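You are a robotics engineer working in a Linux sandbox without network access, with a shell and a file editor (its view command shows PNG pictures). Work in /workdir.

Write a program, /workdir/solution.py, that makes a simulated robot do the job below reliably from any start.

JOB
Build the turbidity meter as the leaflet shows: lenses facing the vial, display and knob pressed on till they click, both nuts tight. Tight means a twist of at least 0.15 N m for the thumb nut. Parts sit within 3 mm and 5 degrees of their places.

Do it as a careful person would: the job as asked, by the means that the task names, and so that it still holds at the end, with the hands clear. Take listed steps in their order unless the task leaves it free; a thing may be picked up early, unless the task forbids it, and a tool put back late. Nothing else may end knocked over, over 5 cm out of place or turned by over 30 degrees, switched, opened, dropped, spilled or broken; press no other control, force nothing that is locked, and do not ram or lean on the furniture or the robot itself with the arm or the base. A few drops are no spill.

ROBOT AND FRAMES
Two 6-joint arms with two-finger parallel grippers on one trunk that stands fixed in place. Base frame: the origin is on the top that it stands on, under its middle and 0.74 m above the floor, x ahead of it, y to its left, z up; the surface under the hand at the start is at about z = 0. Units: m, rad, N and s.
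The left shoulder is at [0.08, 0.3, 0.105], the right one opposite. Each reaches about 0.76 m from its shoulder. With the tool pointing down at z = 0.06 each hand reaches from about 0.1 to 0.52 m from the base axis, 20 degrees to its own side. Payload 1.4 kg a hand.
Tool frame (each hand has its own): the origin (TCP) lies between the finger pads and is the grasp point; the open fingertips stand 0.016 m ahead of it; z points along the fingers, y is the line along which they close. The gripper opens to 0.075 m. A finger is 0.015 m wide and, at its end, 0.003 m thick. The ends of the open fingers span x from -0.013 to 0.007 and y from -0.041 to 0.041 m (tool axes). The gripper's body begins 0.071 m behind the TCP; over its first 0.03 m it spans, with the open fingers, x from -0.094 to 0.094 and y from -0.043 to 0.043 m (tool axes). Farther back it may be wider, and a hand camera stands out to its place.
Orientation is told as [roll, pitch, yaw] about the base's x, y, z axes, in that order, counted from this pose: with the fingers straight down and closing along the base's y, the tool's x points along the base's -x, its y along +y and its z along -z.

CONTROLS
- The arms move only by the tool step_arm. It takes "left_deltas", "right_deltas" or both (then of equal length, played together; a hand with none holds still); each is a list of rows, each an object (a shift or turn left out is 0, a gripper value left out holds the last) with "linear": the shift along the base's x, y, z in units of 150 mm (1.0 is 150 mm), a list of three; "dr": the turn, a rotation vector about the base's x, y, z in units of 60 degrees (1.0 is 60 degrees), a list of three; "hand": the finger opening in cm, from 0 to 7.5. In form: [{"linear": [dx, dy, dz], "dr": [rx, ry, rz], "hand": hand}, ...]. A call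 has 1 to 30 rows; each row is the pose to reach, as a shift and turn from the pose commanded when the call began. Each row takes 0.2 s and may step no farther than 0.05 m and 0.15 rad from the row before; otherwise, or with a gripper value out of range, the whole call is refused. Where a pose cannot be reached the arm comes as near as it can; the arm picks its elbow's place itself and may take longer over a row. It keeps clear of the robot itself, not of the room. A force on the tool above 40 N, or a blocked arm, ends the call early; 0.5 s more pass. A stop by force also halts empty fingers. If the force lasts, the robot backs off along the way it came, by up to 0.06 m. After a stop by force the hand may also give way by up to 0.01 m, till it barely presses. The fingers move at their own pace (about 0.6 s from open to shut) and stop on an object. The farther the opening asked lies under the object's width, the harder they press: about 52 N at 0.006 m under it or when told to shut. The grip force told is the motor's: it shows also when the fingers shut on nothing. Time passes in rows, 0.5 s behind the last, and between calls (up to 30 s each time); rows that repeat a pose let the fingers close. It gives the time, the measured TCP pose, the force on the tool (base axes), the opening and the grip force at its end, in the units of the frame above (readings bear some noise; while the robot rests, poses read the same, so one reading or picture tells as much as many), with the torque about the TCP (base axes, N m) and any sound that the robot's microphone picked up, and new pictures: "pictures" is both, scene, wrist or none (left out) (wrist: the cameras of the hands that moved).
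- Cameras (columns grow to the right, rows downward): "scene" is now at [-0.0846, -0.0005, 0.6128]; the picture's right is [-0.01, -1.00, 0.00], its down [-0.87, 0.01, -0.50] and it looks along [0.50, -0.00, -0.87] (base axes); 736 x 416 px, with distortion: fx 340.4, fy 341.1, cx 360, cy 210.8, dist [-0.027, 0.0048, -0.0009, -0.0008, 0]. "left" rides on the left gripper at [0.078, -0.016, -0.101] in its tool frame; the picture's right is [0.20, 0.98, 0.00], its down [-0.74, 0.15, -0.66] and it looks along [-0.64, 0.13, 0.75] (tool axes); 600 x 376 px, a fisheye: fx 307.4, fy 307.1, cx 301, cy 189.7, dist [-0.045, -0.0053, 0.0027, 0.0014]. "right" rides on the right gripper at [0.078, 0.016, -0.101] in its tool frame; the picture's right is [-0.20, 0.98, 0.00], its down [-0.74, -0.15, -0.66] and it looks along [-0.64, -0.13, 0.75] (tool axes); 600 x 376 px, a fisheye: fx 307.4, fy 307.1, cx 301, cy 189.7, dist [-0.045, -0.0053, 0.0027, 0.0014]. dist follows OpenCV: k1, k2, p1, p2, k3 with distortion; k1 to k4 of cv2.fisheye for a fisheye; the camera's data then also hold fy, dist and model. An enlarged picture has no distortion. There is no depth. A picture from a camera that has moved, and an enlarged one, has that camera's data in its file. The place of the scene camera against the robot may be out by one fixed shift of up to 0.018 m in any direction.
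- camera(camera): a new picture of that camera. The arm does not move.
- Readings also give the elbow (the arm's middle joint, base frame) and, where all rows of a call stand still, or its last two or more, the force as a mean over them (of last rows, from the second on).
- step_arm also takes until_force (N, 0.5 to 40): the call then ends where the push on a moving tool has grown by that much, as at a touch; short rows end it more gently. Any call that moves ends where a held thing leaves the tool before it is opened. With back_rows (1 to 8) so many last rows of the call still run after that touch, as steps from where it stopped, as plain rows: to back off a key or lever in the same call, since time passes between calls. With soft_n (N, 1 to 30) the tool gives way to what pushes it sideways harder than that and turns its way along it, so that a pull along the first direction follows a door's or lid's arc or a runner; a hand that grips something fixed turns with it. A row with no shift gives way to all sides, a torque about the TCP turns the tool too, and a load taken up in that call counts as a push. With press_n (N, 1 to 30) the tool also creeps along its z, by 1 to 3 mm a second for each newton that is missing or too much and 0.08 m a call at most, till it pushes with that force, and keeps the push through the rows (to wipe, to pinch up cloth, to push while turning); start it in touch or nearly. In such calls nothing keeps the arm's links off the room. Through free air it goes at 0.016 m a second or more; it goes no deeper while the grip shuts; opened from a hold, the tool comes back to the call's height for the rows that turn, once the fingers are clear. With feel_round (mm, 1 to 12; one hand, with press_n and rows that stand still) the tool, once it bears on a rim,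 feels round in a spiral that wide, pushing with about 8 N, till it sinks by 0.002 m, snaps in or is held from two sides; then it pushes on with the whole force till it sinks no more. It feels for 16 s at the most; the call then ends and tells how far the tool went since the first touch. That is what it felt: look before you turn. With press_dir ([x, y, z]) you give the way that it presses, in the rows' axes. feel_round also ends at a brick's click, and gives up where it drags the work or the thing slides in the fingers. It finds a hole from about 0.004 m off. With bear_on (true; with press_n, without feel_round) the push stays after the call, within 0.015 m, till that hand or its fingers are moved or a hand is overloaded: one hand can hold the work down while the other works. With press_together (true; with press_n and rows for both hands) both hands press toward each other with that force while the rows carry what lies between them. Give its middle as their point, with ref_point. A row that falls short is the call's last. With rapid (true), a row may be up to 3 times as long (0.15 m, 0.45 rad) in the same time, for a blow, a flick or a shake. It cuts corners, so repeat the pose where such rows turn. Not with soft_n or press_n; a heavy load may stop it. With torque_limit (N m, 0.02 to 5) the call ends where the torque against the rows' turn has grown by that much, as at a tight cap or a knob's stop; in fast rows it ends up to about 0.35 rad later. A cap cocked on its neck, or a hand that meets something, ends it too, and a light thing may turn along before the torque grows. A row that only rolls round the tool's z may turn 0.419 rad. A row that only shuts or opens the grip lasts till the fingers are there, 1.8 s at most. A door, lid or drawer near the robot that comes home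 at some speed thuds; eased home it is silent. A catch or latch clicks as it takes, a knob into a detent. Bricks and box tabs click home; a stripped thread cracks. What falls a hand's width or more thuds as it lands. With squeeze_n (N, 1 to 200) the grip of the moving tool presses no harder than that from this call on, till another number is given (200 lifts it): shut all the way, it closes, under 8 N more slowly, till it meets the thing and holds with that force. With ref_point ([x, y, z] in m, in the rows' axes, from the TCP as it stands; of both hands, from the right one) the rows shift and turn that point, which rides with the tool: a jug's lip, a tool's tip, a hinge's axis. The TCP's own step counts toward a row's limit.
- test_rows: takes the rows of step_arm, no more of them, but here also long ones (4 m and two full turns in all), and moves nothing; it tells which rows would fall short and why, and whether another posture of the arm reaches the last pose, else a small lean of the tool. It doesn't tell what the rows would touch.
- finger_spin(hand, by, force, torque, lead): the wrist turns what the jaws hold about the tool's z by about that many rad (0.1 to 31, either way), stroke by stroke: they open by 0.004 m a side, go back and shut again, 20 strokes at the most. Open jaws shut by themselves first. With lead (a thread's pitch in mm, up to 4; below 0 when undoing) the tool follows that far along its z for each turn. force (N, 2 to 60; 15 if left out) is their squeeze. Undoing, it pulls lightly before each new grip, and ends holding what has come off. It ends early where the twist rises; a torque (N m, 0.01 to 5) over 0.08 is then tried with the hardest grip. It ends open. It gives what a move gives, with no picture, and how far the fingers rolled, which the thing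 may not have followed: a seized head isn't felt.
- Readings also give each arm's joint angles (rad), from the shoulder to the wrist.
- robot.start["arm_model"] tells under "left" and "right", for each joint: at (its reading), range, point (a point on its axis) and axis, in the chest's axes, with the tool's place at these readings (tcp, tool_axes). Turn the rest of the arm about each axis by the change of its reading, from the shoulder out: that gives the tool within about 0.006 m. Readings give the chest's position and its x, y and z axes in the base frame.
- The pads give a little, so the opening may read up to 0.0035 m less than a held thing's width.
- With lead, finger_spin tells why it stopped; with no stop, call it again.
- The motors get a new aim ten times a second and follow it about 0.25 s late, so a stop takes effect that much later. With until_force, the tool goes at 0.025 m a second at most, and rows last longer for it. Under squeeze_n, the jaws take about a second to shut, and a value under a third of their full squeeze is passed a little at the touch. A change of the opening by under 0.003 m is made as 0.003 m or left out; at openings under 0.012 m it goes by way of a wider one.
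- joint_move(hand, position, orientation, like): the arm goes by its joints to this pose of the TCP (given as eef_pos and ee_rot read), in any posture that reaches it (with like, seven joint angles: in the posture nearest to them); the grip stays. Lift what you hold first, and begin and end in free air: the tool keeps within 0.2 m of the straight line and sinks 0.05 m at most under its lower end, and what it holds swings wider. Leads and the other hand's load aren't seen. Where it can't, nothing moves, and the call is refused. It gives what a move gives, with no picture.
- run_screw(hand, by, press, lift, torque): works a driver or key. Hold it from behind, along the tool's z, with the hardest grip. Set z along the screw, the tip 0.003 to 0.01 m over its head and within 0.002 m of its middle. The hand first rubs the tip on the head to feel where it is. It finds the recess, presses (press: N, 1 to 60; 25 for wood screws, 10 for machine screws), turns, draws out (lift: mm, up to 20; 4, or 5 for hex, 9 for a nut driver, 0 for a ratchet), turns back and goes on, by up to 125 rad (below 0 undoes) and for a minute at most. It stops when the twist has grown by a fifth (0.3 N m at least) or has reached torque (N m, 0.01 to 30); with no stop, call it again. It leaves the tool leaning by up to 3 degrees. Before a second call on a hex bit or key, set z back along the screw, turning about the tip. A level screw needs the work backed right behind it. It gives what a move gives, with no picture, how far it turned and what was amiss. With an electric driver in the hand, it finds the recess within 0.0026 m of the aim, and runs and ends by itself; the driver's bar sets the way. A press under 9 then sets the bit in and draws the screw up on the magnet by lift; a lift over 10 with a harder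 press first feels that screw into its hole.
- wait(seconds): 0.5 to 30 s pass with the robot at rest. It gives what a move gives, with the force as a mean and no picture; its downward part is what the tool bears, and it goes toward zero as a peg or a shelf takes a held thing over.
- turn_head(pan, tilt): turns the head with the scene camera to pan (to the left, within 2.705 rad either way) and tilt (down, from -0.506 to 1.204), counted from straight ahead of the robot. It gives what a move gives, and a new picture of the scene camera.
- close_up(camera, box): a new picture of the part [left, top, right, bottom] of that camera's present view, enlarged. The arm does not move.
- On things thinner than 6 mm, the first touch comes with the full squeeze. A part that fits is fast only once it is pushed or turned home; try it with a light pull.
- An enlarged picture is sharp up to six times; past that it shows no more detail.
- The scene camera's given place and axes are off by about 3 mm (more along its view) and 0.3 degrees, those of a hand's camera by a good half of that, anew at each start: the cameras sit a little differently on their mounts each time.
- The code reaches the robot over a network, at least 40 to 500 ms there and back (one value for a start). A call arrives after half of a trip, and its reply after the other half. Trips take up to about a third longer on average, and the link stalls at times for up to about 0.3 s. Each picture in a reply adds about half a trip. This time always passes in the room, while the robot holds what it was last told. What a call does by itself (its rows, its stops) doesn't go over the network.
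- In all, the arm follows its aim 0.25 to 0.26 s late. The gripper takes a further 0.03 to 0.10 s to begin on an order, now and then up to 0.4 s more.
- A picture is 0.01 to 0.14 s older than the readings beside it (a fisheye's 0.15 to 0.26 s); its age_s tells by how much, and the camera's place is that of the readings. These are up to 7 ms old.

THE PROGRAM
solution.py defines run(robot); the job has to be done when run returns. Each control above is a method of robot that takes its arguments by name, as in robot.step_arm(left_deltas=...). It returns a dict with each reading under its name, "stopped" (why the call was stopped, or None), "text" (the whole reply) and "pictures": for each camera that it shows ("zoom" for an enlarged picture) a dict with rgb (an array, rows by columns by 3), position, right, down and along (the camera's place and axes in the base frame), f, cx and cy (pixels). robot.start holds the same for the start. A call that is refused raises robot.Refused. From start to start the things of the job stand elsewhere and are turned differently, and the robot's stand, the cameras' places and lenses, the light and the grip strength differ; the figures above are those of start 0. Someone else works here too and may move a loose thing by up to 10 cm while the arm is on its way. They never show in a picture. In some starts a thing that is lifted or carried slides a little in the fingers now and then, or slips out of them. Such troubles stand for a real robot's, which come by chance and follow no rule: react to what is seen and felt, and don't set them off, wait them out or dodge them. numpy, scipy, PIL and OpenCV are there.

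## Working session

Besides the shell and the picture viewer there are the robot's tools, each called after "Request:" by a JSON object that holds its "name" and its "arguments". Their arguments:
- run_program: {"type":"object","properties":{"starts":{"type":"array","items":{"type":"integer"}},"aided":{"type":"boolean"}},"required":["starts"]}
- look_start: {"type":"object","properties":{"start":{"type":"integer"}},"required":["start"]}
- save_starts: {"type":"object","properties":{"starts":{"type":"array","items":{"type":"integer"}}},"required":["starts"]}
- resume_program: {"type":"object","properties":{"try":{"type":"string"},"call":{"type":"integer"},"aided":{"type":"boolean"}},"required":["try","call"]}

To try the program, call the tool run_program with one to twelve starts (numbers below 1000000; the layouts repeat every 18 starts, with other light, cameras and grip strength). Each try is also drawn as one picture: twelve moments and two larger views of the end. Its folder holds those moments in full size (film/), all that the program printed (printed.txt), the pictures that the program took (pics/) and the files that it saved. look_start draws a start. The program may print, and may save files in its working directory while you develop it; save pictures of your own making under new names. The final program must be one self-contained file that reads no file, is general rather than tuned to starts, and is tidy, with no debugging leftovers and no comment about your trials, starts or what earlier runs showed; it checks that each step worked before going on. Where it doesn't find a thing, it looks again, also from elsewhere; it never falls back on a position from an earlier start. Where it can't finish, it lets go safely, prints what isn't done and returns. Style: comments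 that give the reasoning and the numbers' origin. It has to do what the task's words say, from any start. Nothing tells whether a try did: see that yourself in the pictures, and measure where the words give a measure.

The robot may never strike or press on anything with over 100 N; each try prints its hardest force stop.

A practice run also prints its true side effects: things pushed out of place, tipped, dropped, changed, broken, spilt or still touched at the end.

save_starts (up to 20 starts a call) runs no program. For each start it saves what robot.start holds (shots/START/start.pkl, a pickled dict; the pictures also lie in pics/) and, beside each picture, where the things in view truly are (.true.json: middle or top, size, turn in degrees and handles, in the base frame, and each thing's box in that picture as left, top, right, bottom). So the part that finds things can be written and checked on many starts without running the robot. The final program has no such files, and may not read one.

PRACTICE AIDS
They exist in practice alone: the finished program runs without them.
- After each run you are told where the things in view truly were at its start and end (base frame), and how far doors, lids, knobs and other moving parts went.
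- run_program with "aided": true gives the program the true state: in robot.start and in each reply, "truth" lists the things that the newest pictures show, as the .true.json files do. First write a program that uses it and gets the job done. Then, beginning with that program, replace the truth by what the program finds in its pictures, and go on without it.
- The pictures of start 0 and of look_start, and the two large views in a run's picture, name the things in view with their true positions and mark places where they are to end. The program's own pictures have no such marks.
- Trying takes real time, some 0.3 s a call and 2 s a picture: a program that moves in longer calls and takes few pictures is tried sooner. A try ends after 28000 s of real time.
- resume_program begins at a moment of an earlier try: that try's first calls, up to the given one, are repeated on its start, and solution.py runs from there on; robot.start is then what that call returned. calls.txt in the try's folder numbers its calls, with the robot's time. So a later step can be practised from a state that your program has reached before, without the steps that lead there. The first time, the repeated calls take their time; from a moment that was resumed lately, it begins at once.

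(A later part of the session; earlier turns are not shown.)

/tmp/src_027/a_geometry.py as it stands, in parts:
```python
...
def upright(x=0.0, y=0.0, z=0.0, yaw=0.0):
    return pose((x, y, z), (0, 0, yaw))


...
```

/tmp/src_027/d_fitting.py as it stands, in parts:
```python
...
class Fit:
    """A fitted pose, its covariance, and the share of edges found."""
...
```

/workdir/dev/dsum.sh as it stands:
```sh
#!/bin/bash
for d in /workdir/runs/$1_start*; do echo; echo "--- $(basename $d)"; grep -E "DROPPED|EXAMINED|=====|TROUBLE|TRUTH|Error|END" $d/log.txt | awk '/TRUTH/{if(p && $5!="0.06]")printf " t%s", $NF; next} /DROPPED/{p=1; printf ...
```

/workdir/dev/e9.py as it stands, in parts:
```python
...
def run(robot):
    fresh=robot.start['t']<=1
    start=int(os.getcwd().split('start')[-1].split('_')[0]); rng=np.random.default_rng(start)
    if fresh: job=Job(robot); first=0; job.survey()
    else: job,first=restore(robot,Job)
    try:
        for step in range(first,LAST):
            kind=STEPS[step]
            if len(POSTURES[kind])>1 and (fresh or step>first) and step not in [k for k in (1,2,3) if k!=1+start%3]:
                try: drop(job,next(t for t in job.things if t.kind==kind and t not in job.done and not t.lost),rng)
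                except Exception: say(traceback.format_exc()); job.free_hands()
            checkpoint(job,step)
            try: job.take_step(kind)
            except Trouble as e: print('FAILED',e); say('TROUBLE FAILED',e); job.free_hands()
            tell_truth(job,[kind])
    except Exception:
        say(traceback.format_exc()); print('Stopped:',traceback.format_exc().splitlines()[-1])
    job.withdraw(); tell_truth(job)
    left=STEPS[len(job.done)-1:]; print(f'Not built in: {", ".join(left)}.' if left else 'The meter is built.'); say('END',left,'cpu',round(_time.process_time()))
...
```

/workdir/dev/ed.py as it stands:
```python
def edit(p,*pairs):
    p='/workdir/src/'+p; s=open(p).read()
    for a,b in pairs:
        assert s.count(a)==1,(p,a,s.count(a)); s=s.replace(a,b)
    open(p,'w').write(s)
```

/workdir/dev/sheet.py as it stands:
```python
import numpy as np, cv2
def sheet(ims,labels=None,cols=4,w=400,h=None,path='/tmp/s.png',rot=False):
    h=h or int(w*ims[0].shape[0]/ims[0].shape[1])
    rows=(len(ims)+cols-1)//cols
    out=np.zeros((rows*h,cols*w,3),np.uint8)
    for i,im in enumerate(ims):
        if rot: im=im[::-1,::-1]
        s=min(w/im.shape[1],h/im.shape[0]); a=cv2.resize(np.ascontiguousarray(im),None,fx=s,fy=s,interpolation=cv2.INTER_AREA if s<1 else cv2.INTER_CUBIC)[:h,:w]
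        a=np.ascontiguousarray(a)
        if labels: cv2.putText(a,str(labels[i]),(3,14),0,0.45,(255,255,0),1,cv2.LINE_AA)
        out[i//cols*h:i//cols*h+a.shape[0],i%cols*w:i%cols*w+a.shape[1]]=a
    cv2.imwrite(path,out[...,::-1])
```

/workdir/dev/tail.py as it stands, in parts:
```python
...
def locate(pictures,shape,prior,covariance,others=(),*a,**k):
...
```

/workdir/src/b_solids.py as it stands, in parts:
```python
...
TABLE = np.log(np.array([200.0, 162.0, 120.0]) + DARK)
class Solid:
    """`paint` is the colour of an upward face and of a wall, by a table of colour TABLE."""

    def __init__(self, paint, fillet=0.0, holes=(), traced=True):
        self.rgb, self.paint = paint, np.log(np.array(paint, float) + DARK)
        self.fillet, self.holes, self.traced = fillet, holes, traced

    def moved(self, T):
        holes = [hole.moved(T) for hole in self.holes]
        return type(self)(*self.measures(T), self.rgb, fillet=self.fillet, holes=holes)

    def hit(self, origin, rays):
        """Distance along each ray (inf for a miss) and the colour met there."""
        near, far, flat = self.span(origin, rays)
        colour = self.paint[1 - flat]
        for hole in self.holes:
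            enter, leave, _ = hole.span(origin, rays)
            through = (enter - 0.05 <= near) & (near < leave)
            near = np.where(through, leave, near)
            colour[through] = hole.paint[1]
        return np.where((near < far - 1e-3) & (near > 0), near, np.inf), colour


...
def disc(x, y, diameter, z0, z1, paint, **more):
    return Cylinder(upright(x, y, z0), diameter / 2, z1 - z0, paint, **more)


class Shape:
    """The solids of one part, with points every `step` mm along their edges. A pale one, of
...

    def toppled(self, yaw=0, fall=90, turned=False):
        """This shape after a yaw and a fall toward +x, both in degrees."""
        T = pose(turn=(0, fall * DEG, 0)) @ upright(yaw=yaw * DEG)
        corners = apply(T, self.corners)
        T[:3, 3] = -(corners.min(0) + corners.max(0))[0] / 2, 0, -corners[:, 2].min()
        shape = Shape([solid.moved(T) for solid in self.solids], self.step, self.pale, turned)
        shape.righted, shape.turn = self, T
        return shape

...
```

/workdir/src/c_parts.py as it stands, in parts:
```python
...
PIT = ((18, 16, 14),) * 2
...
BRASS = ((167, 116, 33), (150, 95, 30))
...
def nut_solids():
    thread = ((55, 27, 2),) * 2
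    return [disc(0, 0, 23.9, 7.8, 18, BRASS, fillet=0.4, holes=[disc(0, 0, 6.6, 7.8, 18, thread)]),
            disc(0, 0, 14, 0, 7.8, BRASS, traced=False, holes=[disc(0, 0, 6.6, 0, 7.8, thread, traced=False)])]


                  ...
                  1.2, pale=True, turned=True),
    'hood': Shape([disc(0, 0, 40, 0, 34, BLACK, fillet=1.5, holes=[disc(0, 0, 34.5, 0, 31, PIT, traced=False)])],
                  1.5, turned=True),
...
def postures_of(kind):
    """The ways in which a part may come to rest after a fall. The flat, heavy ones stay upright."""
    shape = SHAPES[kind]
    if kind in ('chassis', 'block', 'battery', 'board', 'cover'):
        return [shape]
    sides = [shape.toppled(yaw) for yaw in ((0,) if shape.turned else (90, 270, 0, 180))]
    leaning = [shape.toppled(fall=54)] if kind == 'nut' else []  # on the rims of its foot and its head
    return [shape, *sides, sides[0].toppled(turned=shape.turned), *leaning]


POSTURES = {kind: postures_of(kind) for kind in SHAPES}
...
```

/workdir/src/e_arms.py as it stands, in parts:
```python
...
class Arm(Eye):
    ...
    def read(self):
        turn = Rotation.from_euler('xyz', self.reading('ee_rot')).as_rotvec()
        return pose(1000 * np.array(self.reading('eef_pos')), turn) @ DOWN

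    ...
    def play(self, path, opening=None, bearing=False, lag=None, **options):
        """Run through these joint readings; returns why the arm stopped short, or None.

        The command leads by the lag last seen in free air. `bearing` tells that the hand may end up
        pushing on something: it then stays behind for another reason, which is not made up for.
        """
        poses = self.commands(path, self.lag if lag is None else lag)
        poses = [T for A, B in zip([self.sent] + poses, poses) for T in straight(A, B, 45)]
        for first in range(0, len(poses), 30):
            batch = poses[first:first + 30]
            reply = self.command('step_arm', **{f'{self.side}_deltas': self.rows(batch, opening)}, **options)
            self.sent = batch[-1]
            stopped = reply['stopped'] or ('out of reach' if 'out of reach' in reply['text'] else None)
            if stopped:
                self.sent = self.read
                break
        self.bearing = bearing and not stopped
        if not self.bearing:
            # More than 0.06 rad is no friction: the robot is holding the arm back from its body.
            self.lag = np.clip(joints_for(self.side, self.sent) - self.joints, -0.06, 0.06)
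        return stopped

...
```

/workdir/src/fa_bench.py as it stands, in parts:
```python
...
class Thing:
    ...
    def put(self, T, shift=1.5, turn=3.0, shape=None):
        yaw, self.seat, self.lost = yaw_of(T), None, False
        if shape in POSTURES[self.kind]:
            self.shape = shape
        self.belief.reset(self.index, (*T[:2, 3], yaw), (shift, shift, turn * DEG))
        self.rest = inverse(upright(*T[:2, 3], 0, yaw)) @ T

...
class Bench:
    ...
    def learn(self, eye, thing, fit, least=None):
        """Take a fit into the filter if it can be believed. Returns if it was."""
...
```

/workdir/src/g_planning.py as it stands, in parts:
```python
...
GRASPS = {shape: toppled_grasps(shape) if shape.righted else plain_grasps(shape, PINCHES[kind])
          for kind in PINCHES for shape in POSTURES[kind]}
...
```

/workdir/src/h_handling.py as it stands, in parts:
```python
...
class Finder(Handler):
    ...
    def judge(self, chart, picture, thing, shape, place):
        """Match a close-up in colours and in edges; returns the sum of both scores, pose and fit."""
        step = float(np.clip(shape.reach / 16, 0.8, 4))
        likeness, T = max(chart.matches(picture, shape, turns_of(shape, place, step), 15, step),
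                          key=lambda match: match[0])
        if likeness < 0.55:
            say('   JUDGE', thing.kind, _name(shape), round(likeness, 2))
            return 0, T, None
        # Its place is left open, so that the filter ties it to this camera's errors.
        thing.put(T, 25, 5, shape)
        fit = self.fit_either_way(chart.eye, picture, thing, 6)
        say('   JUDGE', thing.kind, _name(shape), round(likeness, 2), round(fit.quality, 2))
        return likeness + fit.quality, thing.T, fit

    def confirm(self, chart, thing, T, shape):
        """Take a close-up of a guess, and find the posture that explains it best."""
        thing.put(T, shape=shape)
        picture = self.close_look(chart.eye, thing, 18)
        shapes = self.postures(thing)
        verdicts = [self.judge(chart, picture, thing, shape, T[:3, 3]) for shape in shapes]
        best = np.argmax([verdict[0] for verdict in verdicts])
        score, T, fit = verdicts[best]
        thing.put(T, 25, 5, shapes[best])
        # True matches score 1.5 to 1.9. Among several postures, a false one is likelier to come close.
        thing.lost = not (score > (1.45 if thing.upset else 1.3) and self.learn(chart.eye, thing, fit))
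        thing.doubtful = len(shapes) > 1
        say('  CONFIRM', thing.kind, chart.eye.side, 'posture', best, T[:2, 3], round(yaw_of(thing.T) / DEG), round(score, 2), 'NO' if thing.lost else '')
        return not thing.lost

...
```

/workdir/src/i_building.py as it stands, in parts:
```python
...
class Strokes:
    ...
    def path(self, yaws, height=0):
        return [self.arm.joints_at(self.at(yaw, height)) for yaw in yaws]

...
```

```bash
cd /workdir/dev; rm -rf /tmp/src_031; cp -r ../src /tmp/src_031; cat > t9.py <<'EOF'
exec(open('t7.py').read().split("res=[]")[0])
def nut(z0,hole,fil):
    return Shape([disc(0,0,23.9,7.8,18,BRASS,fillet=0.4,holes=[disc(0,0,6.6,7.8,18,thread)]),disc(0,0,14,z0,7.8,BRASS,fillet=fil,holes=[disc(0,0,hole,z0,7.8,thread)])],1,turned=True).toppled().toppled(turned=True)
for z0,fil in ((0,0),(0,0.5),(0,1),(0.5,0),(0.5,0.5),(1,0),(1,0.5)):
    for hole in (6.0,6.2,6.6):
        s=nut(z0,hole,fil); print(z0,fil,hole,[round(float(locate(p,s,d['prior'],d['cov'],[],*d['a'],**d['k']).quality),2) for d,p in cases])
EOF
python3 t9.py; cat dv.py | head -40; cat offline.py | head -30; ls ../runs | tr '\n' ' '; df -h /workdir | tail -1
```

```text
0 0 6.0 [0.44, 0.58]
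0 0 6.2 [0.41, 0.57]
0 0 6.6 [0.37, 0.55]
0 0.5 6.0 [0.44, 0.58]
0 0.5 6.2 [0.41, 0.57]
0 0.5 6.6 [0.37, 0.55]
0 1 6.0 [0.44, 0.58]
0 1 6.2 [0.41, 0.57]
0 1 6.6 [0.37, 0.55]
0.5 0 6.0 [0.66, 0.66]
0.5 0 6.2 [0.68, 0.65]
0.5 0 6.6 [0.43, 0.54]
0.5 0.5 6.0 [0.66, 0.66]
0.5 0.5 6.2 [0.68, 0.65]
0.5 0.5 6.6 [0.43, 0.54]
1 0 6.0 [0.67, 0.65]
1 0 6.2 [0.65, 0.66]
1 0 6.6 [0.46, 0.59]
1 0.5 6.0 [0.67, 0.65]
1 0.5 6.2 [0.65, 0.66]
1 0.5 6.6 [0.46, 0.59]
"""Development helpers: loads src/* into this namespace."""
import sys, glob, pickle, json, time, os
sys.path.insert(0,'/workdir/dev')
for _f in sorted(glob.glob('/workdir/src/*.py')): exec(compile(open(_f).read(),_f,'exec'))
from sheet import sheet
np.set_printoptions(precision=2,suppress=True,linewidth=170)
def read_pose(rd,h):
    T=np.eye(4); T[:3,:3]=Rotation.from_euler('xyz',rd[h+'_ee_rot']).as_matrix()@np.diag([-1.,1,-1]); T[:3,3]=1000*np.array(rd[h+'_eef_pos']); return T
def overlay(pic,items,others=(),crop=True,up=1,gamma=0.75):
    im=(255*(pic.rgb/255.)**gamma).astype(np.uint8)
    if up!=1: im=cv2.resize(im,None,fx=up,fy=up,interpolation=cv2.INTER_CUBIC)
    P=[]
    for k,(shape,T) in enumerate(items):
        e=Edges(pic,shape,T,list(others)+[it for j,it in enumerate(items) if j!=k],pic.pixel_size(T[:3,3]),most=900)
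        if not len(e.points): continue
        e.noise=np.maximum(0.5,np.hypot(.12,e.vague)/pic.pixel_size(T[:3,3])); e.trace(level_for(pic,T[:3,3],0.12),5); g,w,J=e.match(T,2*np.maximum(e.noise,0.5*e.scale))
        u=(e.pixels+0.5)*up-0.5; P.append(u)
        for p,ww in zip(u,w): cv2.circle(im,tuple((p*16).astype(int)),20,(0,255,0) if ww>0.4 else (255,0,0),-1,cv2.LINE_AA,4)
    if crop and P:
        P=np.vstack(P); a=np.maximum(P.min(0)-15,0).astype(int); b=(P.max(0)+15).astype(int); im=im[a[1]:b[1],a[0]:b[0]]
    return im
def render(pic,things,k=2):
    H,W=pic.rgb.shape[:2]; v,u=np.mgrid[0:H:k,0:W:k]
    rays=unit(np.c_[(np.c_[u.ravel(),v.ravel()]-pic.centre)/pic.f,np.ones(u.size)])@pic.T[:3,:3].T
    d,c=cast(things,pic.eye,rays); return np.clip(np.exp(c)-DARK,0,255).astype(np.uint8).reshape(*u.shape,3)
KIND={'meter chassis':'chassis','optics block':'block','lamp card':'lamp','beam sensor card':'beam','scatter sensor card':'scatter','main board':'board','battery pack':'battery','display module':'display','meter cover':'cover','thumb nut':'nut','reading knob':'knob','measuring vial':'vial','light hood':'hood'}
def truth_of(start):
    TT=json.load(open(f'/workdir/shots/{start%18}/pics/000_scene.true.json'))['things']
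    return [(KIND[t['name']],upright(1000*t['centre'][0],1000*t['centre'][1],0,t['yaw']*DEG)) for t in TT if t['name'] in KIND]
"""Offline planning from a checkpoint or from the true layout; the robot's own margin is not known here."""
from dv import *
def say(*a): pass
class FakeLink:
    clicked=False
    def __init__(s,start):
        s.robot=s; s.start=s.last=pickle.load(open(f'/workdir/shots/{start%18}/start.pkl','rb'))
    def call(s,name,**k):
        assert name=='test_rows',name
        return {'text':''}
Planner.give_way=lambda s,a:None
def from_ck(path,cls=Job):
    d=pickle.load(open(path,'rb')); start=int(path.split('_start')[1].split('/')[0])
    b=cls.__new__(cls); b.link=FakeLink(start); b.belief=Belief(); b.belief.x,b.belief.P=d['x'],d['P']; b.things=[]; b.clutter=[(LEAFLET,T) for T in d['clutter']]
    def eye(cls,v):
        a=cls.__new__(cls); a.__dict__.update(v); a.link,a.belief=b.link,b.belief; a.held=a.grasp=None
        a.lens=Picture.__new__(Picture); a.lens.__dict__.update(v['lens']); return a
    b.arms=[eye(Arm,v) for v in d['arms']]; b.head=eye(Head,d['head'])
    for v in d['things']:
        if not isinstance(v,dict): v=dict(zip(('kind','index','rest','seat','lost'),v),posture=0)
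        t=Thing(Belief(),v['kind'],None); t.__dict__.update(v); t.belief,t.shape=b.belief,POSTURES[t.kind][v['posture']]; b.things.append(t)
    b.chassis=b.things[0]; b.done=[b.things[i] for i in d['done']]
    for t in b.things: t.chassis=b.chassis
    return b
002_start0 003_start0 004_start0 004_start1 004_start2 004_start3 004_start4 004_start5 005_start3 005_start8 006_start3 007_start13 007_start2 007_start5 007_start8 008_start0 008_start8 009_start1 010_start10 010_start8 011_start8 012_start12 012_start3 012_start5 012_start7 013_start12 013_start3 013_start7 013_start8 014_start1 015_start2 015_start4 016_start11 016_start14 016_start2 016_start4 017_start0 017_start12 017_start2 017_start8 018_start0 018_start2 019_start0 019_start2 020_start2 021_start0 021_start1 021_start10 021_start11 021_start14 021_start15 021_start3 021_start5 022_start10 023_start0 023_start10 023_start14 023_start3 023_start4 023_start6 023_start7 023_start9 024_start10 025_start10 026_start10 027_start19 027_start20 027_start22 027_start23 027_start26 027_start28 027_start29 027_start30 027_start31 027_start33 027_start34 027_start35 028_start13 028_start2 028_start5 028_start8 029_start1 029_start10 029_start12 029_start15 029_start4 029_start7 030_start1 030_start12 030_start15 030_start7 031_start14 031_start16 031_start17 031_start3 031_start6 031_start9 /dev/vda        252G   13G   69G  16% /
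```

```bash
cd /workdir/dev; python3 - <<'EOF'
from ed import edit
edit('b_solids.py',
('''    def toppled(self, yaw=0, fall=90, turned=False):
        """This shape after a yaw and a fall toward +x, both in degrees."""
''','''    def toppled(self, yaw=0, fall=90, turned=False, solids=None):
        """This shape after a yaw and a fall toward +x, both in degrees; `solids` if it then looks
        different."""
'''),
('''        shape = Shape([solid.moved(T) for solid in self.solids], self.step, self.pale, turned)
''','''        shape = Shape([solid.moved(T) for solid in solids or self.solids], self.step, self.pale, turned)
'''),
('''    """`paint` is the colour of an upward face and of a wall, by a table of colour TABLE."""
''','''    """`paint` is the colour of an upward face and of a wall, by a table of colour TABLE. Its edges
    are not `traced` if they are hidden or faint as long as the part stands upright."""
'''))
edit('c_parts.py',
('''            disc(0, 0, 14, 0, 7.8, BRASS, traced=False, holes=[disc(0, 0, 6.6, 0, 7.8, thread, traced=False)])]
''','''            disc(0, 0, 14, 0.6, 7.8, BRASS, traced=False, holes=[disc(0, 0, 6.1, 0.6, 7.8, thread, traced=False)])]


def lying_vial_solids():
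    """On its side, the vial shows the table through its liquid, and the shade under its cap."""
    return [disc(0, 0, 24.2, 0, 46, ((183, 165, 138), (150, 126, 96))),
            disc(0, 0, 24.2, 46, 51, ((107, 96, 93), (100, 85, 70))),
            disc(0, 0, 24.8, 51, 62, ((229, 214, 212), (160, 138, 117)), fillet=0.7)]
'''),
('''holes=[disc(0, 0, 34.5, 0, 31, PIT, traced=False)]''','''holes=[disc(0, 0, 36, 0, 31, PIT, traced=False)]'''),
('''        return [shape]
    sides =''','''        return [shape]
    if kind == 'vial':
        return [shape, shape.toppled(solids=lying_vial_solids())]
    sides ='''))
edit('h_handling.py',
('''        """Match a close-up in colours and in edges; returns the sum of both scores, pose and fit."""
''','''        """Match a close-up in colours and in edges; returns the likeness, the pose and the fit."""
'''),
('''            return 0, T, None
''','''            return likeness, T, Fit(T, None, 0.0, 0)
'''),
('''        return likeness + fit.quality, thing.T, fit
''','''        return likeness, thing.T, fit
'''),
('''        best = np.argmax([verdict[0] for verdict in verdicts])
        score, T, fit = verdicts[best]
        thing.put(T, 25, 5, shapes[best])
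        # True matches score 1.5 to 1.9. Among several postures, a false one is likelier to come close.
        thing.lost = not (score > (1.45 if thing.upset else 1.3) and self.learn(chart.eye, thing, fit))
''','''        # Either way up, a round part has the same outline; what is left of the unlikeness decides.
        best = np.argmax([fit.quality - np.log(1.01 - likeness) for likeness, _, fit in verdicts])
        likeness, T, fit = verdicts[best]
        thing.put(T, 25, 5, shapes[best])
        # True matches score 1.5 to 1.9, glass less. Among many postures, a false one comes closer.
        score = likeness + fit.quality
        thing.lost = not (score > (1.45 if len(shapes) > 2 else 1.3) and self.learn(chart.eye, thing, fit))
'''))
EOF
python3 t4.py 028_start2 028_start8 028_start5 028_start13 2>&1 | cut -c1-150; python3 - <<'EOF'
import sys; sys.path.insert(0,'/workdir/dev')
from dv import *
for k in ('vial','nut','hood'): print(k,[(len(GRASPS[s]),sum(g.turn is not None for g in GRASPS[s])) for s in POSTURES[k]])
EOF
```

```text
lamp      90 s -> 1      0.80+0.23 0.96+0.76 0.82+0.59 0.92+0.29 0.91+0.30 0.78+0.21 [-3. -1.] 1.9s
lamp      90 h -> 1      0.82+0.22 0.95+0.66 0.75+0.25 0.87+0.21 0.87+0.14 0.86+0.24 [-2.  0.] 2.0s
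lamp      90 h -> 1      0.84+0.37 0.93+0.66 0.77+0.55 0.83+0.59 0.83+0.60 0.88+0.33 [0. 0.] 2.2s
beam      90 s -> 2      0.73+0.29 0.84+0.63 0.94+0.91 0.75+0.20 0.73+0.40 0.77+0.28 [-0. -3.] 1.7s
beam      90 h -> 2      0.80+0.13 0.77+0.55 0.89+0.85 0.81+0.14 0.81+0.06 0.84+0.16 [ 1. -2.] 1.7s
beam      90 h -> 2      0.69+0.32 0.80+0.53 0.95+0.85 0.71+0.20 0.69+0.14 0.77+0.33 [-0. -2.] 1.8s
scatter    0 s -> 0      0.95+0.97 0.78+0.27 0.76+0.29 0.77+0.23 0.78+0.61 0.92+0.66 [-0. -3.] 2.0s
scatter    0 h -> 0      0.92+0.85 0.68+0.16 0.62+0.13 0.83+0.55 0.83+0.27 0.88+0.59 [ 0. -2.] 1.9s
scatter    0 h -> 0      0.93+0.80 0.61+0.11 0.57+0.10 0.83+0.27 0.83+0.27 0.89+0.59 [ 0. -1.] 1.8s
display    0 s -> 0      0.93+0.95 0.60+0.24 0.60+0.24 0.56+0.21 0.56+0.21 0.65+0.63 [-1. -0.] 1.6s
display    0 h -> 0      0.85+0.96 0.50      0.52      0.49      0.49      0.47      [ 1. -1.] 0.8s
display    0 h -> 0      0.88+0.87 0.53      0.53      0.51      0.51      0.48      [ 1. -1.] 0.8s
nut      180 s -> 2      0.87+0.66 0.88+0.71 0.90+0.84 0.89+0.56 [-5.  1.] 0.5s
nut      180 h -> 2      0.93+0.62 0.92+0.35 0.95+0.71 0.93+0.41 [0. 0.] 0.5s
nut      180 h -> 2      0.92+0.60 0.90+0.34 0.93+0.67 0.92+0.55 [ 0. -1.] 0.4s
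nut        0 s -> 0      0.96+0.84 0.92+0.51 0.92+0.68 0.92+0.53 [-0. -1.] 0.4s
nut        0 h -> 0      0.97+0.76 0.93+0.32 0.94+0.62 0.95+0.34 [ 0. -0.] 0.6s
nut        0 h -> 0      0.97+0.76 0.92+0.30 0.93+0.25 0.92+0.37 [ 0. -2.] 0.7s
vial       0 s -> 0      0.85+0.88 0.49      [-5. -1.] 0.2s
vial       0 h -> 1 LOST 0.39      0.45      [-15.  15.] 0.1s
vial       0 h -> 0 LOST 0.91+0.27 0.43      [-2.  0.] 0.1s
knob       0 s -> 0      0.98+0.95 0.85+0.73 0.83+0.82 [-3.  1.] 0.4s
knob       0 h -> 0      0.97+0.90 0.71+0.35 0.69+0.74 [ 0. -0.] 0.4s
knob       0 h -> 0      0.96+0.88 0.78+0.32 0.75+0.71 [2. 0.] 0.4s
hood       0 s -> 0      0.98+0.95 0.97+0.55 0.85+0.65 [-2. -1.] 0.4s
hood       0 h -> 0      0.98+0.77 0.94+0.18 0.83+0.50 [-0.  0.] 0.4s
hood       0 h -> 0      0.98+0.78 0.95+0.21 0.83+0.50 [-0. -1.] 0.3s
lamp       0 s -> 0      0.93+0.97 0.75+0.30 0.69+0.26 0.75+0.57 0.74+0.22 0.86+0.68 [-2.  2.] 2.2s
lamp       0 h -> 0      0.95+0.95 0.78+0.17 0.73+0.17 0.80+0.33 0.80+0.39 0.90+0.67 [-1.  3.] 1.9s
lamp       0 h -> 0      0.92+0.96 0.64+0.27 0.68+0.23 0.65+0.13 0.65+0.17 0.81+0.63 [-2.  3.] 1.9s
beam      90 s -> 1      0.79+0.24 0.96+0.76 0.87+0.60 0.87+0.29 0.86+0.24 0.78+0.22 [-1.  0.] 2.1s
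beam      90 h -> 1      0.81+0.16 0.95+0.65 0.83+0.52 0.85+0.22 0.85+0.19 0.83+0.22 [0. 2.] 1.8s
beam      90 h -> 1      0.86+0.25 0.94+0.64 0.83+0.57 0.85+0.30 0.85+0.27 0.86+0.18 [ 1. -0.] 1.7s
scatter    0 s -> 0      0.93+0.96 0.68+0.23 0.63+0.20 0.78+0.56 0.79+0.63 0.90+0.68 [-0. -0.] 1.5s
scatter    0 h -> 0      0.82+0.75 0.60+0.16 0.56+0.14 0.75+0.36 0.75+0.32 0.81+0.52 [-1. -1.] 1.6s
scatter    0 h -> 0      0.92+0.89 0.64+0.18 0.58+0.15 0.80+0.30 0.80+0.58 0.87+0.63 [-1. -0.] 1.5s
display   90 s -> 2      0.52      0.96+0.83 0.96+0.83 0.95+0.69 0.95+0.69 0.82+0.23 [2. 1.] 1.3s
display   90 h -> 2      0.47      0.88+0.65 0.89+0.77 0.86+0.53 0.85+0.49 0.69+0.33 [-0. -1.] 1.8s
display   90 h -> 1      0.47      0.95+0.69 0.95+0.69 0.95+0.55 0.95+0.55 0.80+0.14 [0. 0.] 1.6s
nut        0 s -> 0      0.97+0.85 0.93+0.45 0.94+0.70 0.92+0.47 [-2. -1.] 0.7s
nut        0 h -> 0      0.96+0.76 0.91+0.34 0.92+0.18 0.90+0.38 [ 0. -0.] 0.7s
nut        0 h -> 0      0.97+0.78 0.93+0.33 0.94+0.65 0.95+0.35 [-1. -1.] 0.7s
nut       90 s -> 1      0.89+0.31 0.93+0.76 0.89+0.29 0.91+0.46 [1. 1.] 0.6s
nut       90 h -> 1      0.75+0.30 0.85+0.76 0.79+0.33 0.83+0.28 [-1.  1.] 0.6s
nut       90 h -> 1      0.85+0.28 0.93+0.65 0.87+0.29 0.91+0.44 [-2. -1.] 0.5s
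vial       0 s -> 0      0.85+0.51 0.55+0.16 [-4. -4.] 0.3s
vial       0 h -> 0 LOST 0.81+0.40 0.53      [0. 2.] 0.2s
vial       0 h -> 0      0.89+0.82 0.51      [-0. -1.] 0.2s
knob       0 s -> 0      0.97+0.94 0.83+0.45 0.79+0.81 [-2.  0.] 0.3s
knob       0 h -> 0      0.97+0.90 0.80+0.29 0.77+0.74 [-1.  1.] 0.4s
knob       0 h -> 0      0.96+0.87 0.80+0.34 0.77+0.69 [-0. -1.] 0.4s
hood       0 s -> 0      0.98+0.95 0.97+0.50 0.85+0.65 [-0. -1.] 0.4s
hood       0 h -> 0      0.96+0.81 0.92+0.18 0.74+0.54 [ 1. -0.] 0.3s
hood       0 h -> 0      0.98+0.83 0.94+0.23 0.81+0.53 [ 0. -1.] 0.4s
Traceback (most recent call last):
  File "/workdir/dev/t4.py", line 19, in <module>
    for kind,t,views in pickle.load(open(f'/workdir/runs/{r}/drops.pkl','rb')):
                                    ~~~~^^^^^^^^^^^^^^^^^^^^^^^^^^^^^^^^^^^^^
FileNotFoundError: [Errno 2] No such file or directory: '/workdir/runs/028_start5/drops.pkl'
vial [(162, 0), (26, 8)]
nut [(162, 0), (23, 5), (378, 54), (22, 4)]
hood [(162, 0), (26, 8), (468, 144)]
```

```bash
cd /workdir; sed -i "s/if len(POSTURES\[kind\])>1 and (fresh or step>first) and step not in \[k for k in (1,2,3) if k!=1+start%3\]:/if kind in ('nut','vial','hood') and (fresh or step>first):/" dev/e9.py; grep -n "kind in ('nut'" dev/e9.py; sed -i 's/lag = np.clip(joints_for(self.side, self.sent) - self.joints, -0.06, 0.06)/lag = np.clip(joints_for(self.side, self.sent) - self.joints, -0.06, 0.06)/' src/e_arms.py; dev/build.sh dev/tail.py dev/ck.py dev/e9.py
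```

```text
23:            if kind in ('nut','vial','hood') and (fresh or step>first):
2405 solution.py
```

Request:
{"name": "run_program", "arguments": {"starts": [3,6,9,14,16,17], "aided": true}}

```text
start 3: the program ran to its end; ended at 1698 s after 975 calls; force stops 0; side effects: none; picture: runs/032_start3/film.png
truly, at the start (base frame, m): meter chassis middle [0.179, 0.036, 0.032], turned 85.0 degrees; optics block middle [0.246, 0.256, 0.01], turned 160.0 degrees; lamp card middle [0.466, 0.137, 0.017], turned -119.0 degrees; beam sensor card middle [0.29, 0.172, 0.017], turned -112.0 degrees; scatter sensor card middle [0.413, 0.302, 0.017], turned -83.0 degrees; main board middle [0.286, 0.066, 0.025], turned 60.0 degrees; battery pack middle [0.46, -0.257, 0.011], turned 38.0 degrees; meter cover middle [0.322, -0.264, 0.023], turned 49.0 degrees; measuring vial middle [0.38, 0.132, 0.031], turned -24.0 degrees; light hood middle [0.511, 0.314, 0.017], turned 117.0 degrees; display module middle [0.402, -0.02, 0.007], turned -145.0 degrees; thumb nut middle [0.328, -0.03, 0.009], turned -102.0 degrees; thumb nut middle [0.476, 0.177, 0.009], turned -167.0 degrees; reading knob middle [0.454, 0.02, 0.009], turned 136.0 degrees; knurled rotor nut middle [0.37, -0.455, 0.007], turned 90.0 degrees; rotor plate middle [0.28, -0.47, 0.004], turned -95.0 degrees
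truly, at the end (base frame, m): meter chassis middle [0.18, 0.036, 0.032], turned 85.0 degrees; main board middle [0.182, 0.055, 0.037], turned 85.0 degrees; meter cover middle [0.179, 0.037, 0.035], turned 85.0 degrees; measuring vial middle [0.181, -0.012, 0.046], turned 92.0 degrees; light hood middle [0.181, -0.01, 0.068], turned 24.0 degrees; display module middle [0.181, 0.045, 0.04], turned 86.0 degrees; thumb nut middle [0.172, -0.054, 0.06], turned -47.0 degrees; thumb nut middle [0.188, 0.127, 0.06], turned -141.0 degrees; reading knob middle [0.183, 0.074, 0.061], turned -138.0 degrees; pump rotor middle [0.275, -0.56, 0.016], turned -84.0 degrees; rotor plate middle [0.28, -0.47, 0.004], turned -95.0 degrees; nylon roller middle [0.36, -0.58, 0.009], turned -90.0 degrees; nylon roller middle [0.36, -0.52, 0.009], turned -90.0 degrees
The meter is built.

start 6: the program ran to its end; ended at 1796 s after 1107 calls; force stops 0; side effects: none; picture: runs/032_start6/film.png
truly, at the start (base frame, m): meter chassis middle [0.316, 0.04, 0.032], turned -84.0 degrees; optics block middle [0.211, 0.176, 0.01], turned 38.0 degrees; lamp card middle [0.401, 0.212, 0.017], turned -46.0 degrees; beam sensor card middle [0.448, 0.238, 0.017], turned -102.0 degrees; scatter sensor card middle [0.388, 0.312, 0.017], turned -64.0 degrees; main board middle [0.312, -0.221, 0.025], turned 65.0 degrees; battery pack middle [0.401, 0.056, 0.011], turned -129.0 degrees; meter cover middle [0.194, 0.001, 0.023], turned 102.0 degrees; measuring vial middle [0.242, 0.404, 0.031], turned -126.0 degrees; light hood middle [0.281, 0.273, 0.017], turned 57.0 degrees; display module middle [0.387, -0.237, 0.007], turned 22.0 degrees; thumb nut middle [0.092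, -0.064, 0.009], turned 167.0 degrees; thumb nut middle [0.166, -0.243, 0.009], turned 14.0 degrees; reading knob middle [0.342, -0.149, 0.009], turned -135.0 degrees; knurled rotor nut middle [0.37, -0.455, 0.007], turned 90.0 degrees; rotor plate middle [0.28, -0.47, 0.004], turned -95.0 degrees
truly, at the end (base frame, m): meter chassis middle [0.316, 0.039, 0.032], turned -84.0 degrees; main board middle [0.318, 0.021, 0.037], turned -84.0 degrees; meter cover middle [0.316, 0.039, 0.035], turned -84.0 degrees; light hood middle [0.306, 0.086, 0.068], turned -107.0 degrees; display module middle [0.317, 0.031, 0.04], turned -84.0 degrees; thumb nut middle [0.325, -0.051, 0.06], turned 96.0 degrees; thumb nut middle [0.307, 0.13, 0.06], turned 108.0 degrees; reading knob middle [0.319, 0.002, 0.061], turned 99.0 degrees; pump rotor middle [0.275, -0.56, 0.016], turned -84.0 degrees; rotor plate middle [0.28, -0.47, 0.004], turned -95.0 degrees
nut: the right arm was stopped on its way: stopped in row 14 (right hand): the held thing left the tool; the commanded pose is now the measured one
The meter is built.

start 9: the program ran to its end; ended at 1824 s after 1103 calls; force stops 0; side effects: none; picture: runs/032_start9/film.png
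truly, at the start (base frame, m): meter chassis middle [0.157, 0.082, 0.032], turned -175.0 degrees; optics block middle [0.229, 0.311, 0.01], turned 65.0 degrees; lamp card middle [0.235, 0.235, 0.017], turned -47.0 degrees; beam sensor card middle [0.311, 0.188, 0.017], turned -101.0 degrees; scatter sensor card middle [0.243, 0.197, 0.017], turned -78.0 degrees; main board middle [0.318, 0.111, 0.025], turned -92.0 degrees; battery pack middle [0.413, -0.309, 0.011], turned -159.0 degrees; meter cover middle [0.357, -0.061, 0.023], turned -93.0 degrees; measuring vial middle [0.395, 0.145, 0.031], turned 89.0 degrees; light hood middle [0.421, 0.244, 0.017], turned 125.0 degrees; display module middle [0.213, -0.096, 0.007], turned -28.0 degrees; thumb nut middle [0.411, -0.213, 0.009], turned -91.0 degrees; thumb nut middle [0.523, -0.195, 0.009], turned -151.0 degrees; reading knob middle [0.247, 0.015, 0.009], turned 97.0 degrees; knurled rotor nut middle [0.37, -0.455, 0.007], turned 90.0 degrees; rotor plate middle [0.28, -0.47, 0.004], turned -95.0 degrees
truly, at the end (base frame, m): meter chassis middle [0.158, 0.083, 0.032], turned -176.0 degrees; main board middle [0.14, 0.082, 0.037], turned -176.0 degrees; meter cover middle [0.157, 0.083, 0.035], turned -176.0 degrees; light hood middle [0.204, 0.093, 0.068], turned 63.0 degrees; display module middle [0.15, 0.083, 0.04], turned -175.0 degrees; thumb nut middle [0.067, 0.076, 0.06], turned -43.0 degrees; thumb nut middle [0.248, 0.09, 0.06], turned 36.0 degrees; reading knob middle [0.12, 0.08, 0.061], turned 82.0 degrees; pump rotor middle [0.275, -0.56, 0.016], turned -84.0 degrees; rotor plate middle [0.28, -0.47, 0.004], turned -95.0 degrees
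The meter is built.

start 14: the program ran to its end; ended at 1872 s after 887 calls; force stops 0; side effects: none; picture: runs/032_start14/film.png
truly, at the start (base frame, m): meter chassis middle [0.204, 0.044, 0.032], turned -165.0 degrees; optics block middle [0.483, 0.158, 0.01], turned 176.0 degrees; lamp card middle [0.291, -0.071, 0.017], turned -47.0 degrees; beam sensor card middle [0.229, -0.06, 0.017], turned -99.0 degrees; scatter sensor card middle [0.411, -0.006, 0.017], turned -98.0 degrees; main board middle [0.229, -0.183, 0.025], turned 94.0 degrees; meter cover middle [0.364, -0.246, 0.023], turned 120.0 degrees; measuring vial middle [0.194, 0.157, 0.031], turned 83.0 degrees; light hood middle [0.431, 0.054, 0.017], turned 47.0 degrees; display module middle [0.437, -0.386, 0.007], turned -111.0 degrees; thumb nut middle [0.414, -0.087, 0.009], turned -17.0 degrees; thumb nut middle [0.39, -0.478, 0.009], turned 178.0 degrees; reading knob middle [0.271, -0.45, 0.009], turned -49.0 degrees; meter leaflet middle [0.598, -0.134, 0.133], turned -86.0 degrees; knurled rotor nut middle [0.37, -0.655, 0.007], turned 90.0 degrees; rotor plate middle [0.28, -0.67, 0.004], turned -95.0 degrees
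truly, at the end (base frame, m): meter chassis middle [0.204, 0.043, 0.032], turned -165.0 degrees; main board middle [0.186, 0.038, 0.037], turned -165.0 degrees; meter cover middle [0.203, 0.044, 0.035], turned -165.0 degrees; light hood middle [0.248, 0.062, 0.068], turned 147.0 degrees; display module middle [0.196, 0.041, 0.04], turned -164.0 degrees; thumb nut middle [0.292, 0.067, 0.06], turned -137.0 degrees; thumb nut middle [0.116, 0.019, 0.06], turned -66.0 degrees; reading knob middle [0.167, 0.033, 0.061], turned 47.0 degrees; rotor plate middle [0.28, -0.67, 0.004], turned -95.0 degrees; pump rotor middle [0.275, -0.76, 0.016], turned -84.0 degrees; nylon roller middle [0.36, -0.72, 0.009], turned -90.0 degrees; knurled rotor nut middle [0.37, -0.655, 0.007], turned 90.0 degrees; nylon roller middle [0.36, -0.78, 0.009], turned -90.0 degrees
battery: the battery is not where it was
The meter is built.

start 16: the program ran to its end; ended at 1855 s after 1086 calls; force stops 0; side effects: none; picture: runs/032_start16/film.png
truly, at the start (base frame, m): meter chassis middle [0.304, 0.079, 0.032], turned 14.0 degrees; optics block middle [0.456, 0.279, 0.01], turned 170.0 degrees; lamp card middle [0.397, 0.228, 0.017], turned -58.0 degrees; beam sensor card middle [0.286, 0.284, 0.017], turned -121.0 degrees; scatter sensor card middle [0.472, 0.223, 0.017], turned -105.0 degrees; main board middle [0.114, 0.017, 0.025], turned -36.0 degrees; battery pack middle [0.402, -0.035, 0.011], turned -72.0 degrees; meter cover middle [0.402, -0.254, 0.023], turned 1.0 degrees; measuring vial middle [0.45, 0.17, 0.031], turned -60.0 degrees; light hood middle [0.217, 0.212, 0.017], turned 129.0 degrees; display module middle [0.244, -0.141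, 0.007], turned 149.0 degrees; thumb nut middle [0.244, -0.289, 0.009], turned -9.0 degrees; thumb nut middle [0.119, -0.107, 0.009], turned -6.0 degrees; reading knob middle [0.391, -0.141, 0.009], turned 158.0 degrees; knurled rotor nut middle [0.37, -0.455, 0.007], turned 90.0 degrees; rotor plate middle [0.28, -0.47, 0.004], turned -95.0 degrees
truly, at the end (base frame, m): meter chassis middle [0.303, 0.081, 0.032], turned 14.0 degrees; optics block middle [0.256, 0.069, 0.022], turned 14.0 degrees; main board middle [0.321, 0.085, 0.037], turned 14.0 degrees; meter cover middle [0.302, 0.081, 0.035], turned 15.0 degrees; measuring vial middle [0.258, 0.063, 0.046], turned -169.0 degrees; light hood middle [0.258, 0.149, 0.02], turned -178.0 degrees; display module middle [0.311, 0.082, 0.04], turned 15.0 degrees; thumb nut middle [0.391, 0.103, 0.06], turned -16.0 degrees; thumb nut middle [0.215, 0.058, 0.06], turned -72.0 degrees; reading knob middle [0.34, 0.09, 0.061], turned 151.0 degrees; pump rotor middle [0.275, -0.56, 0.016], turned -84.0 degrees; rotor plate middle [0.28, -0.47, 0.004], turned -95.0 degrees
display: the display is not where it was
hood: the hood is not where it was
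hood: the hood is not where it was
hood: no hand can take the hood to its seat
hood: no hand can take the hood to its seat
FAILED the hood could not be built in
Not built in: hood.

start 17: the program ran to its end; ended at 1913 s after 1000 calls; force stops 0; side effects: none; picture: runs/032_start17/film.png
truly, at the start (base frame, m): meter chassis middle [0.301, -0.015, 0.032], turned -83.0 degrees; optics block middle [0.189, -0.162, 0.01], turned 62.0 degrees; lamp card middle [0.292, 0.152, 0.017], turned -89.0 degrees; beam sensor card middle [0.29, 0.203, 0.017], turned -83.0 degrees; scatter sensor card middle [0.469, 0.124, 0.017], turned -117.0 degrees; main board middle [0.346, -0.374, 0.025], turned -142.0 degrees; battery pack middle [0.206, -0.037, 0.011], turned -144.0 degrees; meter cover middle [0.433, -0.068, 0.023], turned 68.0 degrees; measuring vial middle [0.426, 0.131, 0.031], turned 87.0 degrees; light hood middle [0.502, 0.255, 0.017], turned 88.0 degrees; display module middle [0.308, -0.224, 0.007], turned 119.0 degrees; thumb nut middle [0.052, -0.146, 0.009], turned 28.0 degrees; thumb nut middle [0.443, -0.318, 0.009], turned -69.0 degrees; reading knob middle [0.398, -0.203, 0.009], turned -131.0 degrees; knurled rotor nut middle [0.37, -0.555, 0.007], turned 90.0 degrees; rotor plate middle [0.28, -0.57, 0.004], turned -95.0 degrees
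truly, at the end (base frame, m): meter chassis middle [0.301, -0.015, 0.032], turned -83.0 degrees; main board middle [0.303, -0.034, 0.037], turned -83.0 degrees; meter cover middle [0.3, -0.016, 0.035], turned -83.0 degrees; light hood middle [0.288, 0.032, 0.068], turned 64.0 degrees; display module middle [0.302, -0.024, 0.04], turned -83.0 degrees; thumb nut middle [0.29, 0.075, 0.06], turned 132.0 degrees; thumb nut middle [0.311, -0.106, 0.06], turned 144.0 degrees; reading knob middle [0.305, -0.053, 0.061], turned -173.0 degrees; pump rotor middle [0.275, -0.66, 0.016], turned -84.0 degrees; rotor plate middle [0.28, -0.57, 0.004], turned -95.0 degrees
The meter is built.
```

```bash
cd /workdir; dev/dsum.sh 032; echo; grep -n -E "DROPPED hood" -A60 runs/032_start16/log.txt | grep -E "CONFIRM|TRUTH|TROUBLE|=====|EXAM|WAYS" | cut -c1-170 | head -30;  grep -E "CONFIRM hood|TROUBLE|===== hood|EXAMINED hood" runs/032_start16/log.txt | cut -c1-150 | tail -30
```

```text
--- 032_start14
 > seat:block > seat:lamp > seat:beam > seat:scatter > spot > seat:battery > [the battery is not where it was] > seat:battery > seat:board > seat:display > seat:cover
DROP nut t90 t0 > seat:nut > ex1 t90 > turn > ex0 t0 > seat:nut
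DROP vial t90 > ex1 t90 > turn > ex0 t0 > seat:vial > seat:knob
DROP hood t0 > ex0 t0 > seat:hood > [pu 163]
--- 032_start16
 > seat:block > seat:lamp > seat:beam > seat:scatter > seat:battery > seat:board > seat:display > [the display is not where it was] > spot > seat:display > seat:cover
DROP nut t54 t0 > seat:nut > ex3 t54 > turn > ex0 t0 > seat:nut
DROP vial t90 > ex1 t90 > turn > ex0 t0 > seat:vial > seat:knob
DROP hood t180 > ex2 t180 > turn > ex1 t90 > spot > [the hood is not where it was] > ex1 t90 > spot > [the hood is not where it was] > ex1 t90 > [no hand can take the hood to its seat] > ex1 t90 > [no hand can take the hood to its seat] > [FAILED the hood could not be built in] > [od',) cpu 300]
--- 032_start17
 > spot > seat:block > seat:lamp > seat:beam > seat:scatter > seat:battery > seat:board > seat:display > spot > seat:cover
DROP nut t0 t180 > seat:nut > ex2 t180 > turn > ex1 t90 > spot > turn > ex0 t0 > seat:nut
DROP vial t90 > ex1 t90 > turn > ex0 t0 > seat:vial > seat:knob
DROP hood t0 > ex0 t0 > seat:hood > [pu 181]
--- 032_start3
 > seat:block > seat:lamp > seat:beam > seat:scatter > seat:battery > seat:board > seat:display > seat:cover
DROP nut t90 t0 > seat:nut > ex1 t90 > spot > ex1 t90 > turn > ex0 t0 > seat:nut
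DROP vial t90 > ex1 t90 > turn > ex0 t0 > seat:vial > seat:knob
DROP hood t180 > ex2 t180 > turn > ex1 t90 > spot > turn > ex0 t0 > seat:hood > [pu 163]
--- 032_start6
 > seat:block > seat:lamp > seat:beam > seat:scatter > seat:battery > spot > seat:board > spot > seat:display > spot > seat:cover
DROP nut t0 t90 > seat:nut > ex1 t90 > turn > [the right arm was stopped on its way: stop] > ex0 t0 > seat:nut
DROP vial t90 > ex1 t90 > spot > turn > ex0 t0 > seat:vial > seat:knob
DROP hood t0 > ex0 t0 > seat:hood > [pu 236]
--- 032_start9
 > seat:block > seat:lamp > seat:beam > seat:scatter > seat:battery > seat:board > seat:display > seat:cover > seat:nut
DROP nut t180 > ex2 t180 > turn > ex1 t90 > spot > turn > ex0 t0 > seat:nut
DROP vial t90 > ex1 t90 > turn > ex0 t0 > seat:vial > seat:knob
DROP hood t180 > ex2 t180 > turn > ex1 t90 > turn > ex0 t0 > seat:hood > [pu 172]
1277-   TRUTH hood [0.419, 0.276, 0.017] in chassis [159.7 161.1  17. ] foot 0.0 yaw 53.0 tilt 180
1284-   WAYS hood 0.5 0.52
1288-  CONFIRM hood scene posture 2 [421.08 275.62] 0 1.7 
1295-   WAYS hood 0.29 0.23
1299-  CONFIRM hood left posture 2 [421.19 274.82] 0 1.85 
1300-EXAMINED hood 2 [421.77 275.07] 0
1301-   TRUTH hood [0.419, 0.276, 0.017] in chassis [159.7 161.1  17. ] foot 0.0 yaw 53.0 tilt 180
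1302-===== hood left width 40.0 pitch 37 cost 0.0 turn
1330-   WAYS hood 0.37 0.33
1334-  CONFIRM hood scene posture 1 [256.86 148.71] -169 1.34 NO
  CONFIRM hood scene posture 1 [  68.28 -214.66] 176 1.11 NO
  CONFIRM hood scene posture 1 [ 446.48 -571.56] 169 1.14 NO
  CONFIRM hood left posture 1 [427.37 -47.08] -176 1.43 NO
  CONFIRM hood left posture 1 [ 509.93 -201.73] 176 1.17 NO
  CONFIRM hood left posture 1 [452.21 -94.06] 4 1.32 NO
  CONFIRM hood left posture 1 [516.41 148.16] 178 1.78 
  CONFIRM hood left posture 1 [507.26 162.82] -176 0.39 NO
EXAMINED hood 1 [520.89 147.49] 178
TROUBLE no hand can take the hood to its seat
  CONFIRM hood scene posture 1 [256.85 148.68] -169 1.35 NO
  CONFIRM hood scene posture 1 [110.2  346.34] 176 1.1 NO
  CONFIRM hood scene posture 1 [ 45.76 358.07] -92 1.19 NO
  CONFIRM hood scene posture 1 [ 108.88 -346.09] 106 1.16 NO
  CONFIRM hood scene posture 1 [  44.43 -359.14] 92 1.14 NO
  CONFIRM hood scene posture 1 [-74.02  14.6 ] -92 1.04 NO
  CONFIRM hood scene posture 1 [-75.73 -18.7 ] 0 1.12 NO
  CONFIRM hood scene posture 1 [256.85 148.68] -169 1.33 NO
  CONFIRM hood scene posture 1 [388.66 599.25] -92 1.09 NO
  CONFIRM hood scene posture 1 [ 82.95 361.1 ] -169 1.15 NO
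  CONFIRM hood scene posture 1 [ 377.87 -602.97] 169 1.11 NO
  CONFIRM hood scene posture 1 [  83.33 -362.55] 180 1.15 NO
  CONFIRM hood scene posture 1 [546.39 612.69] -141 1.13 NO
  CONFIRM hood scene posture 1 [ 442.89 -570.62] 169 1.13 NO
  CONFIRM hood left posture 1 [429.03 -50.92] 4 1.39 NO
  CONFIRM hood left posture 1 [450.43 -91.81] -176 1.4 NO
  CONFIRM hood left posture 1 [546.95 147.45] 178 1.74 
  CONFIRM hood right posture 1 [525.86 131.47] -71 0.08 NO
EXAMINED hood 1 [541.19 146.8 ] 178
TROUBLE no hand can take the hood to its seat
TROUBLE FAILED the hood could not be built in
```

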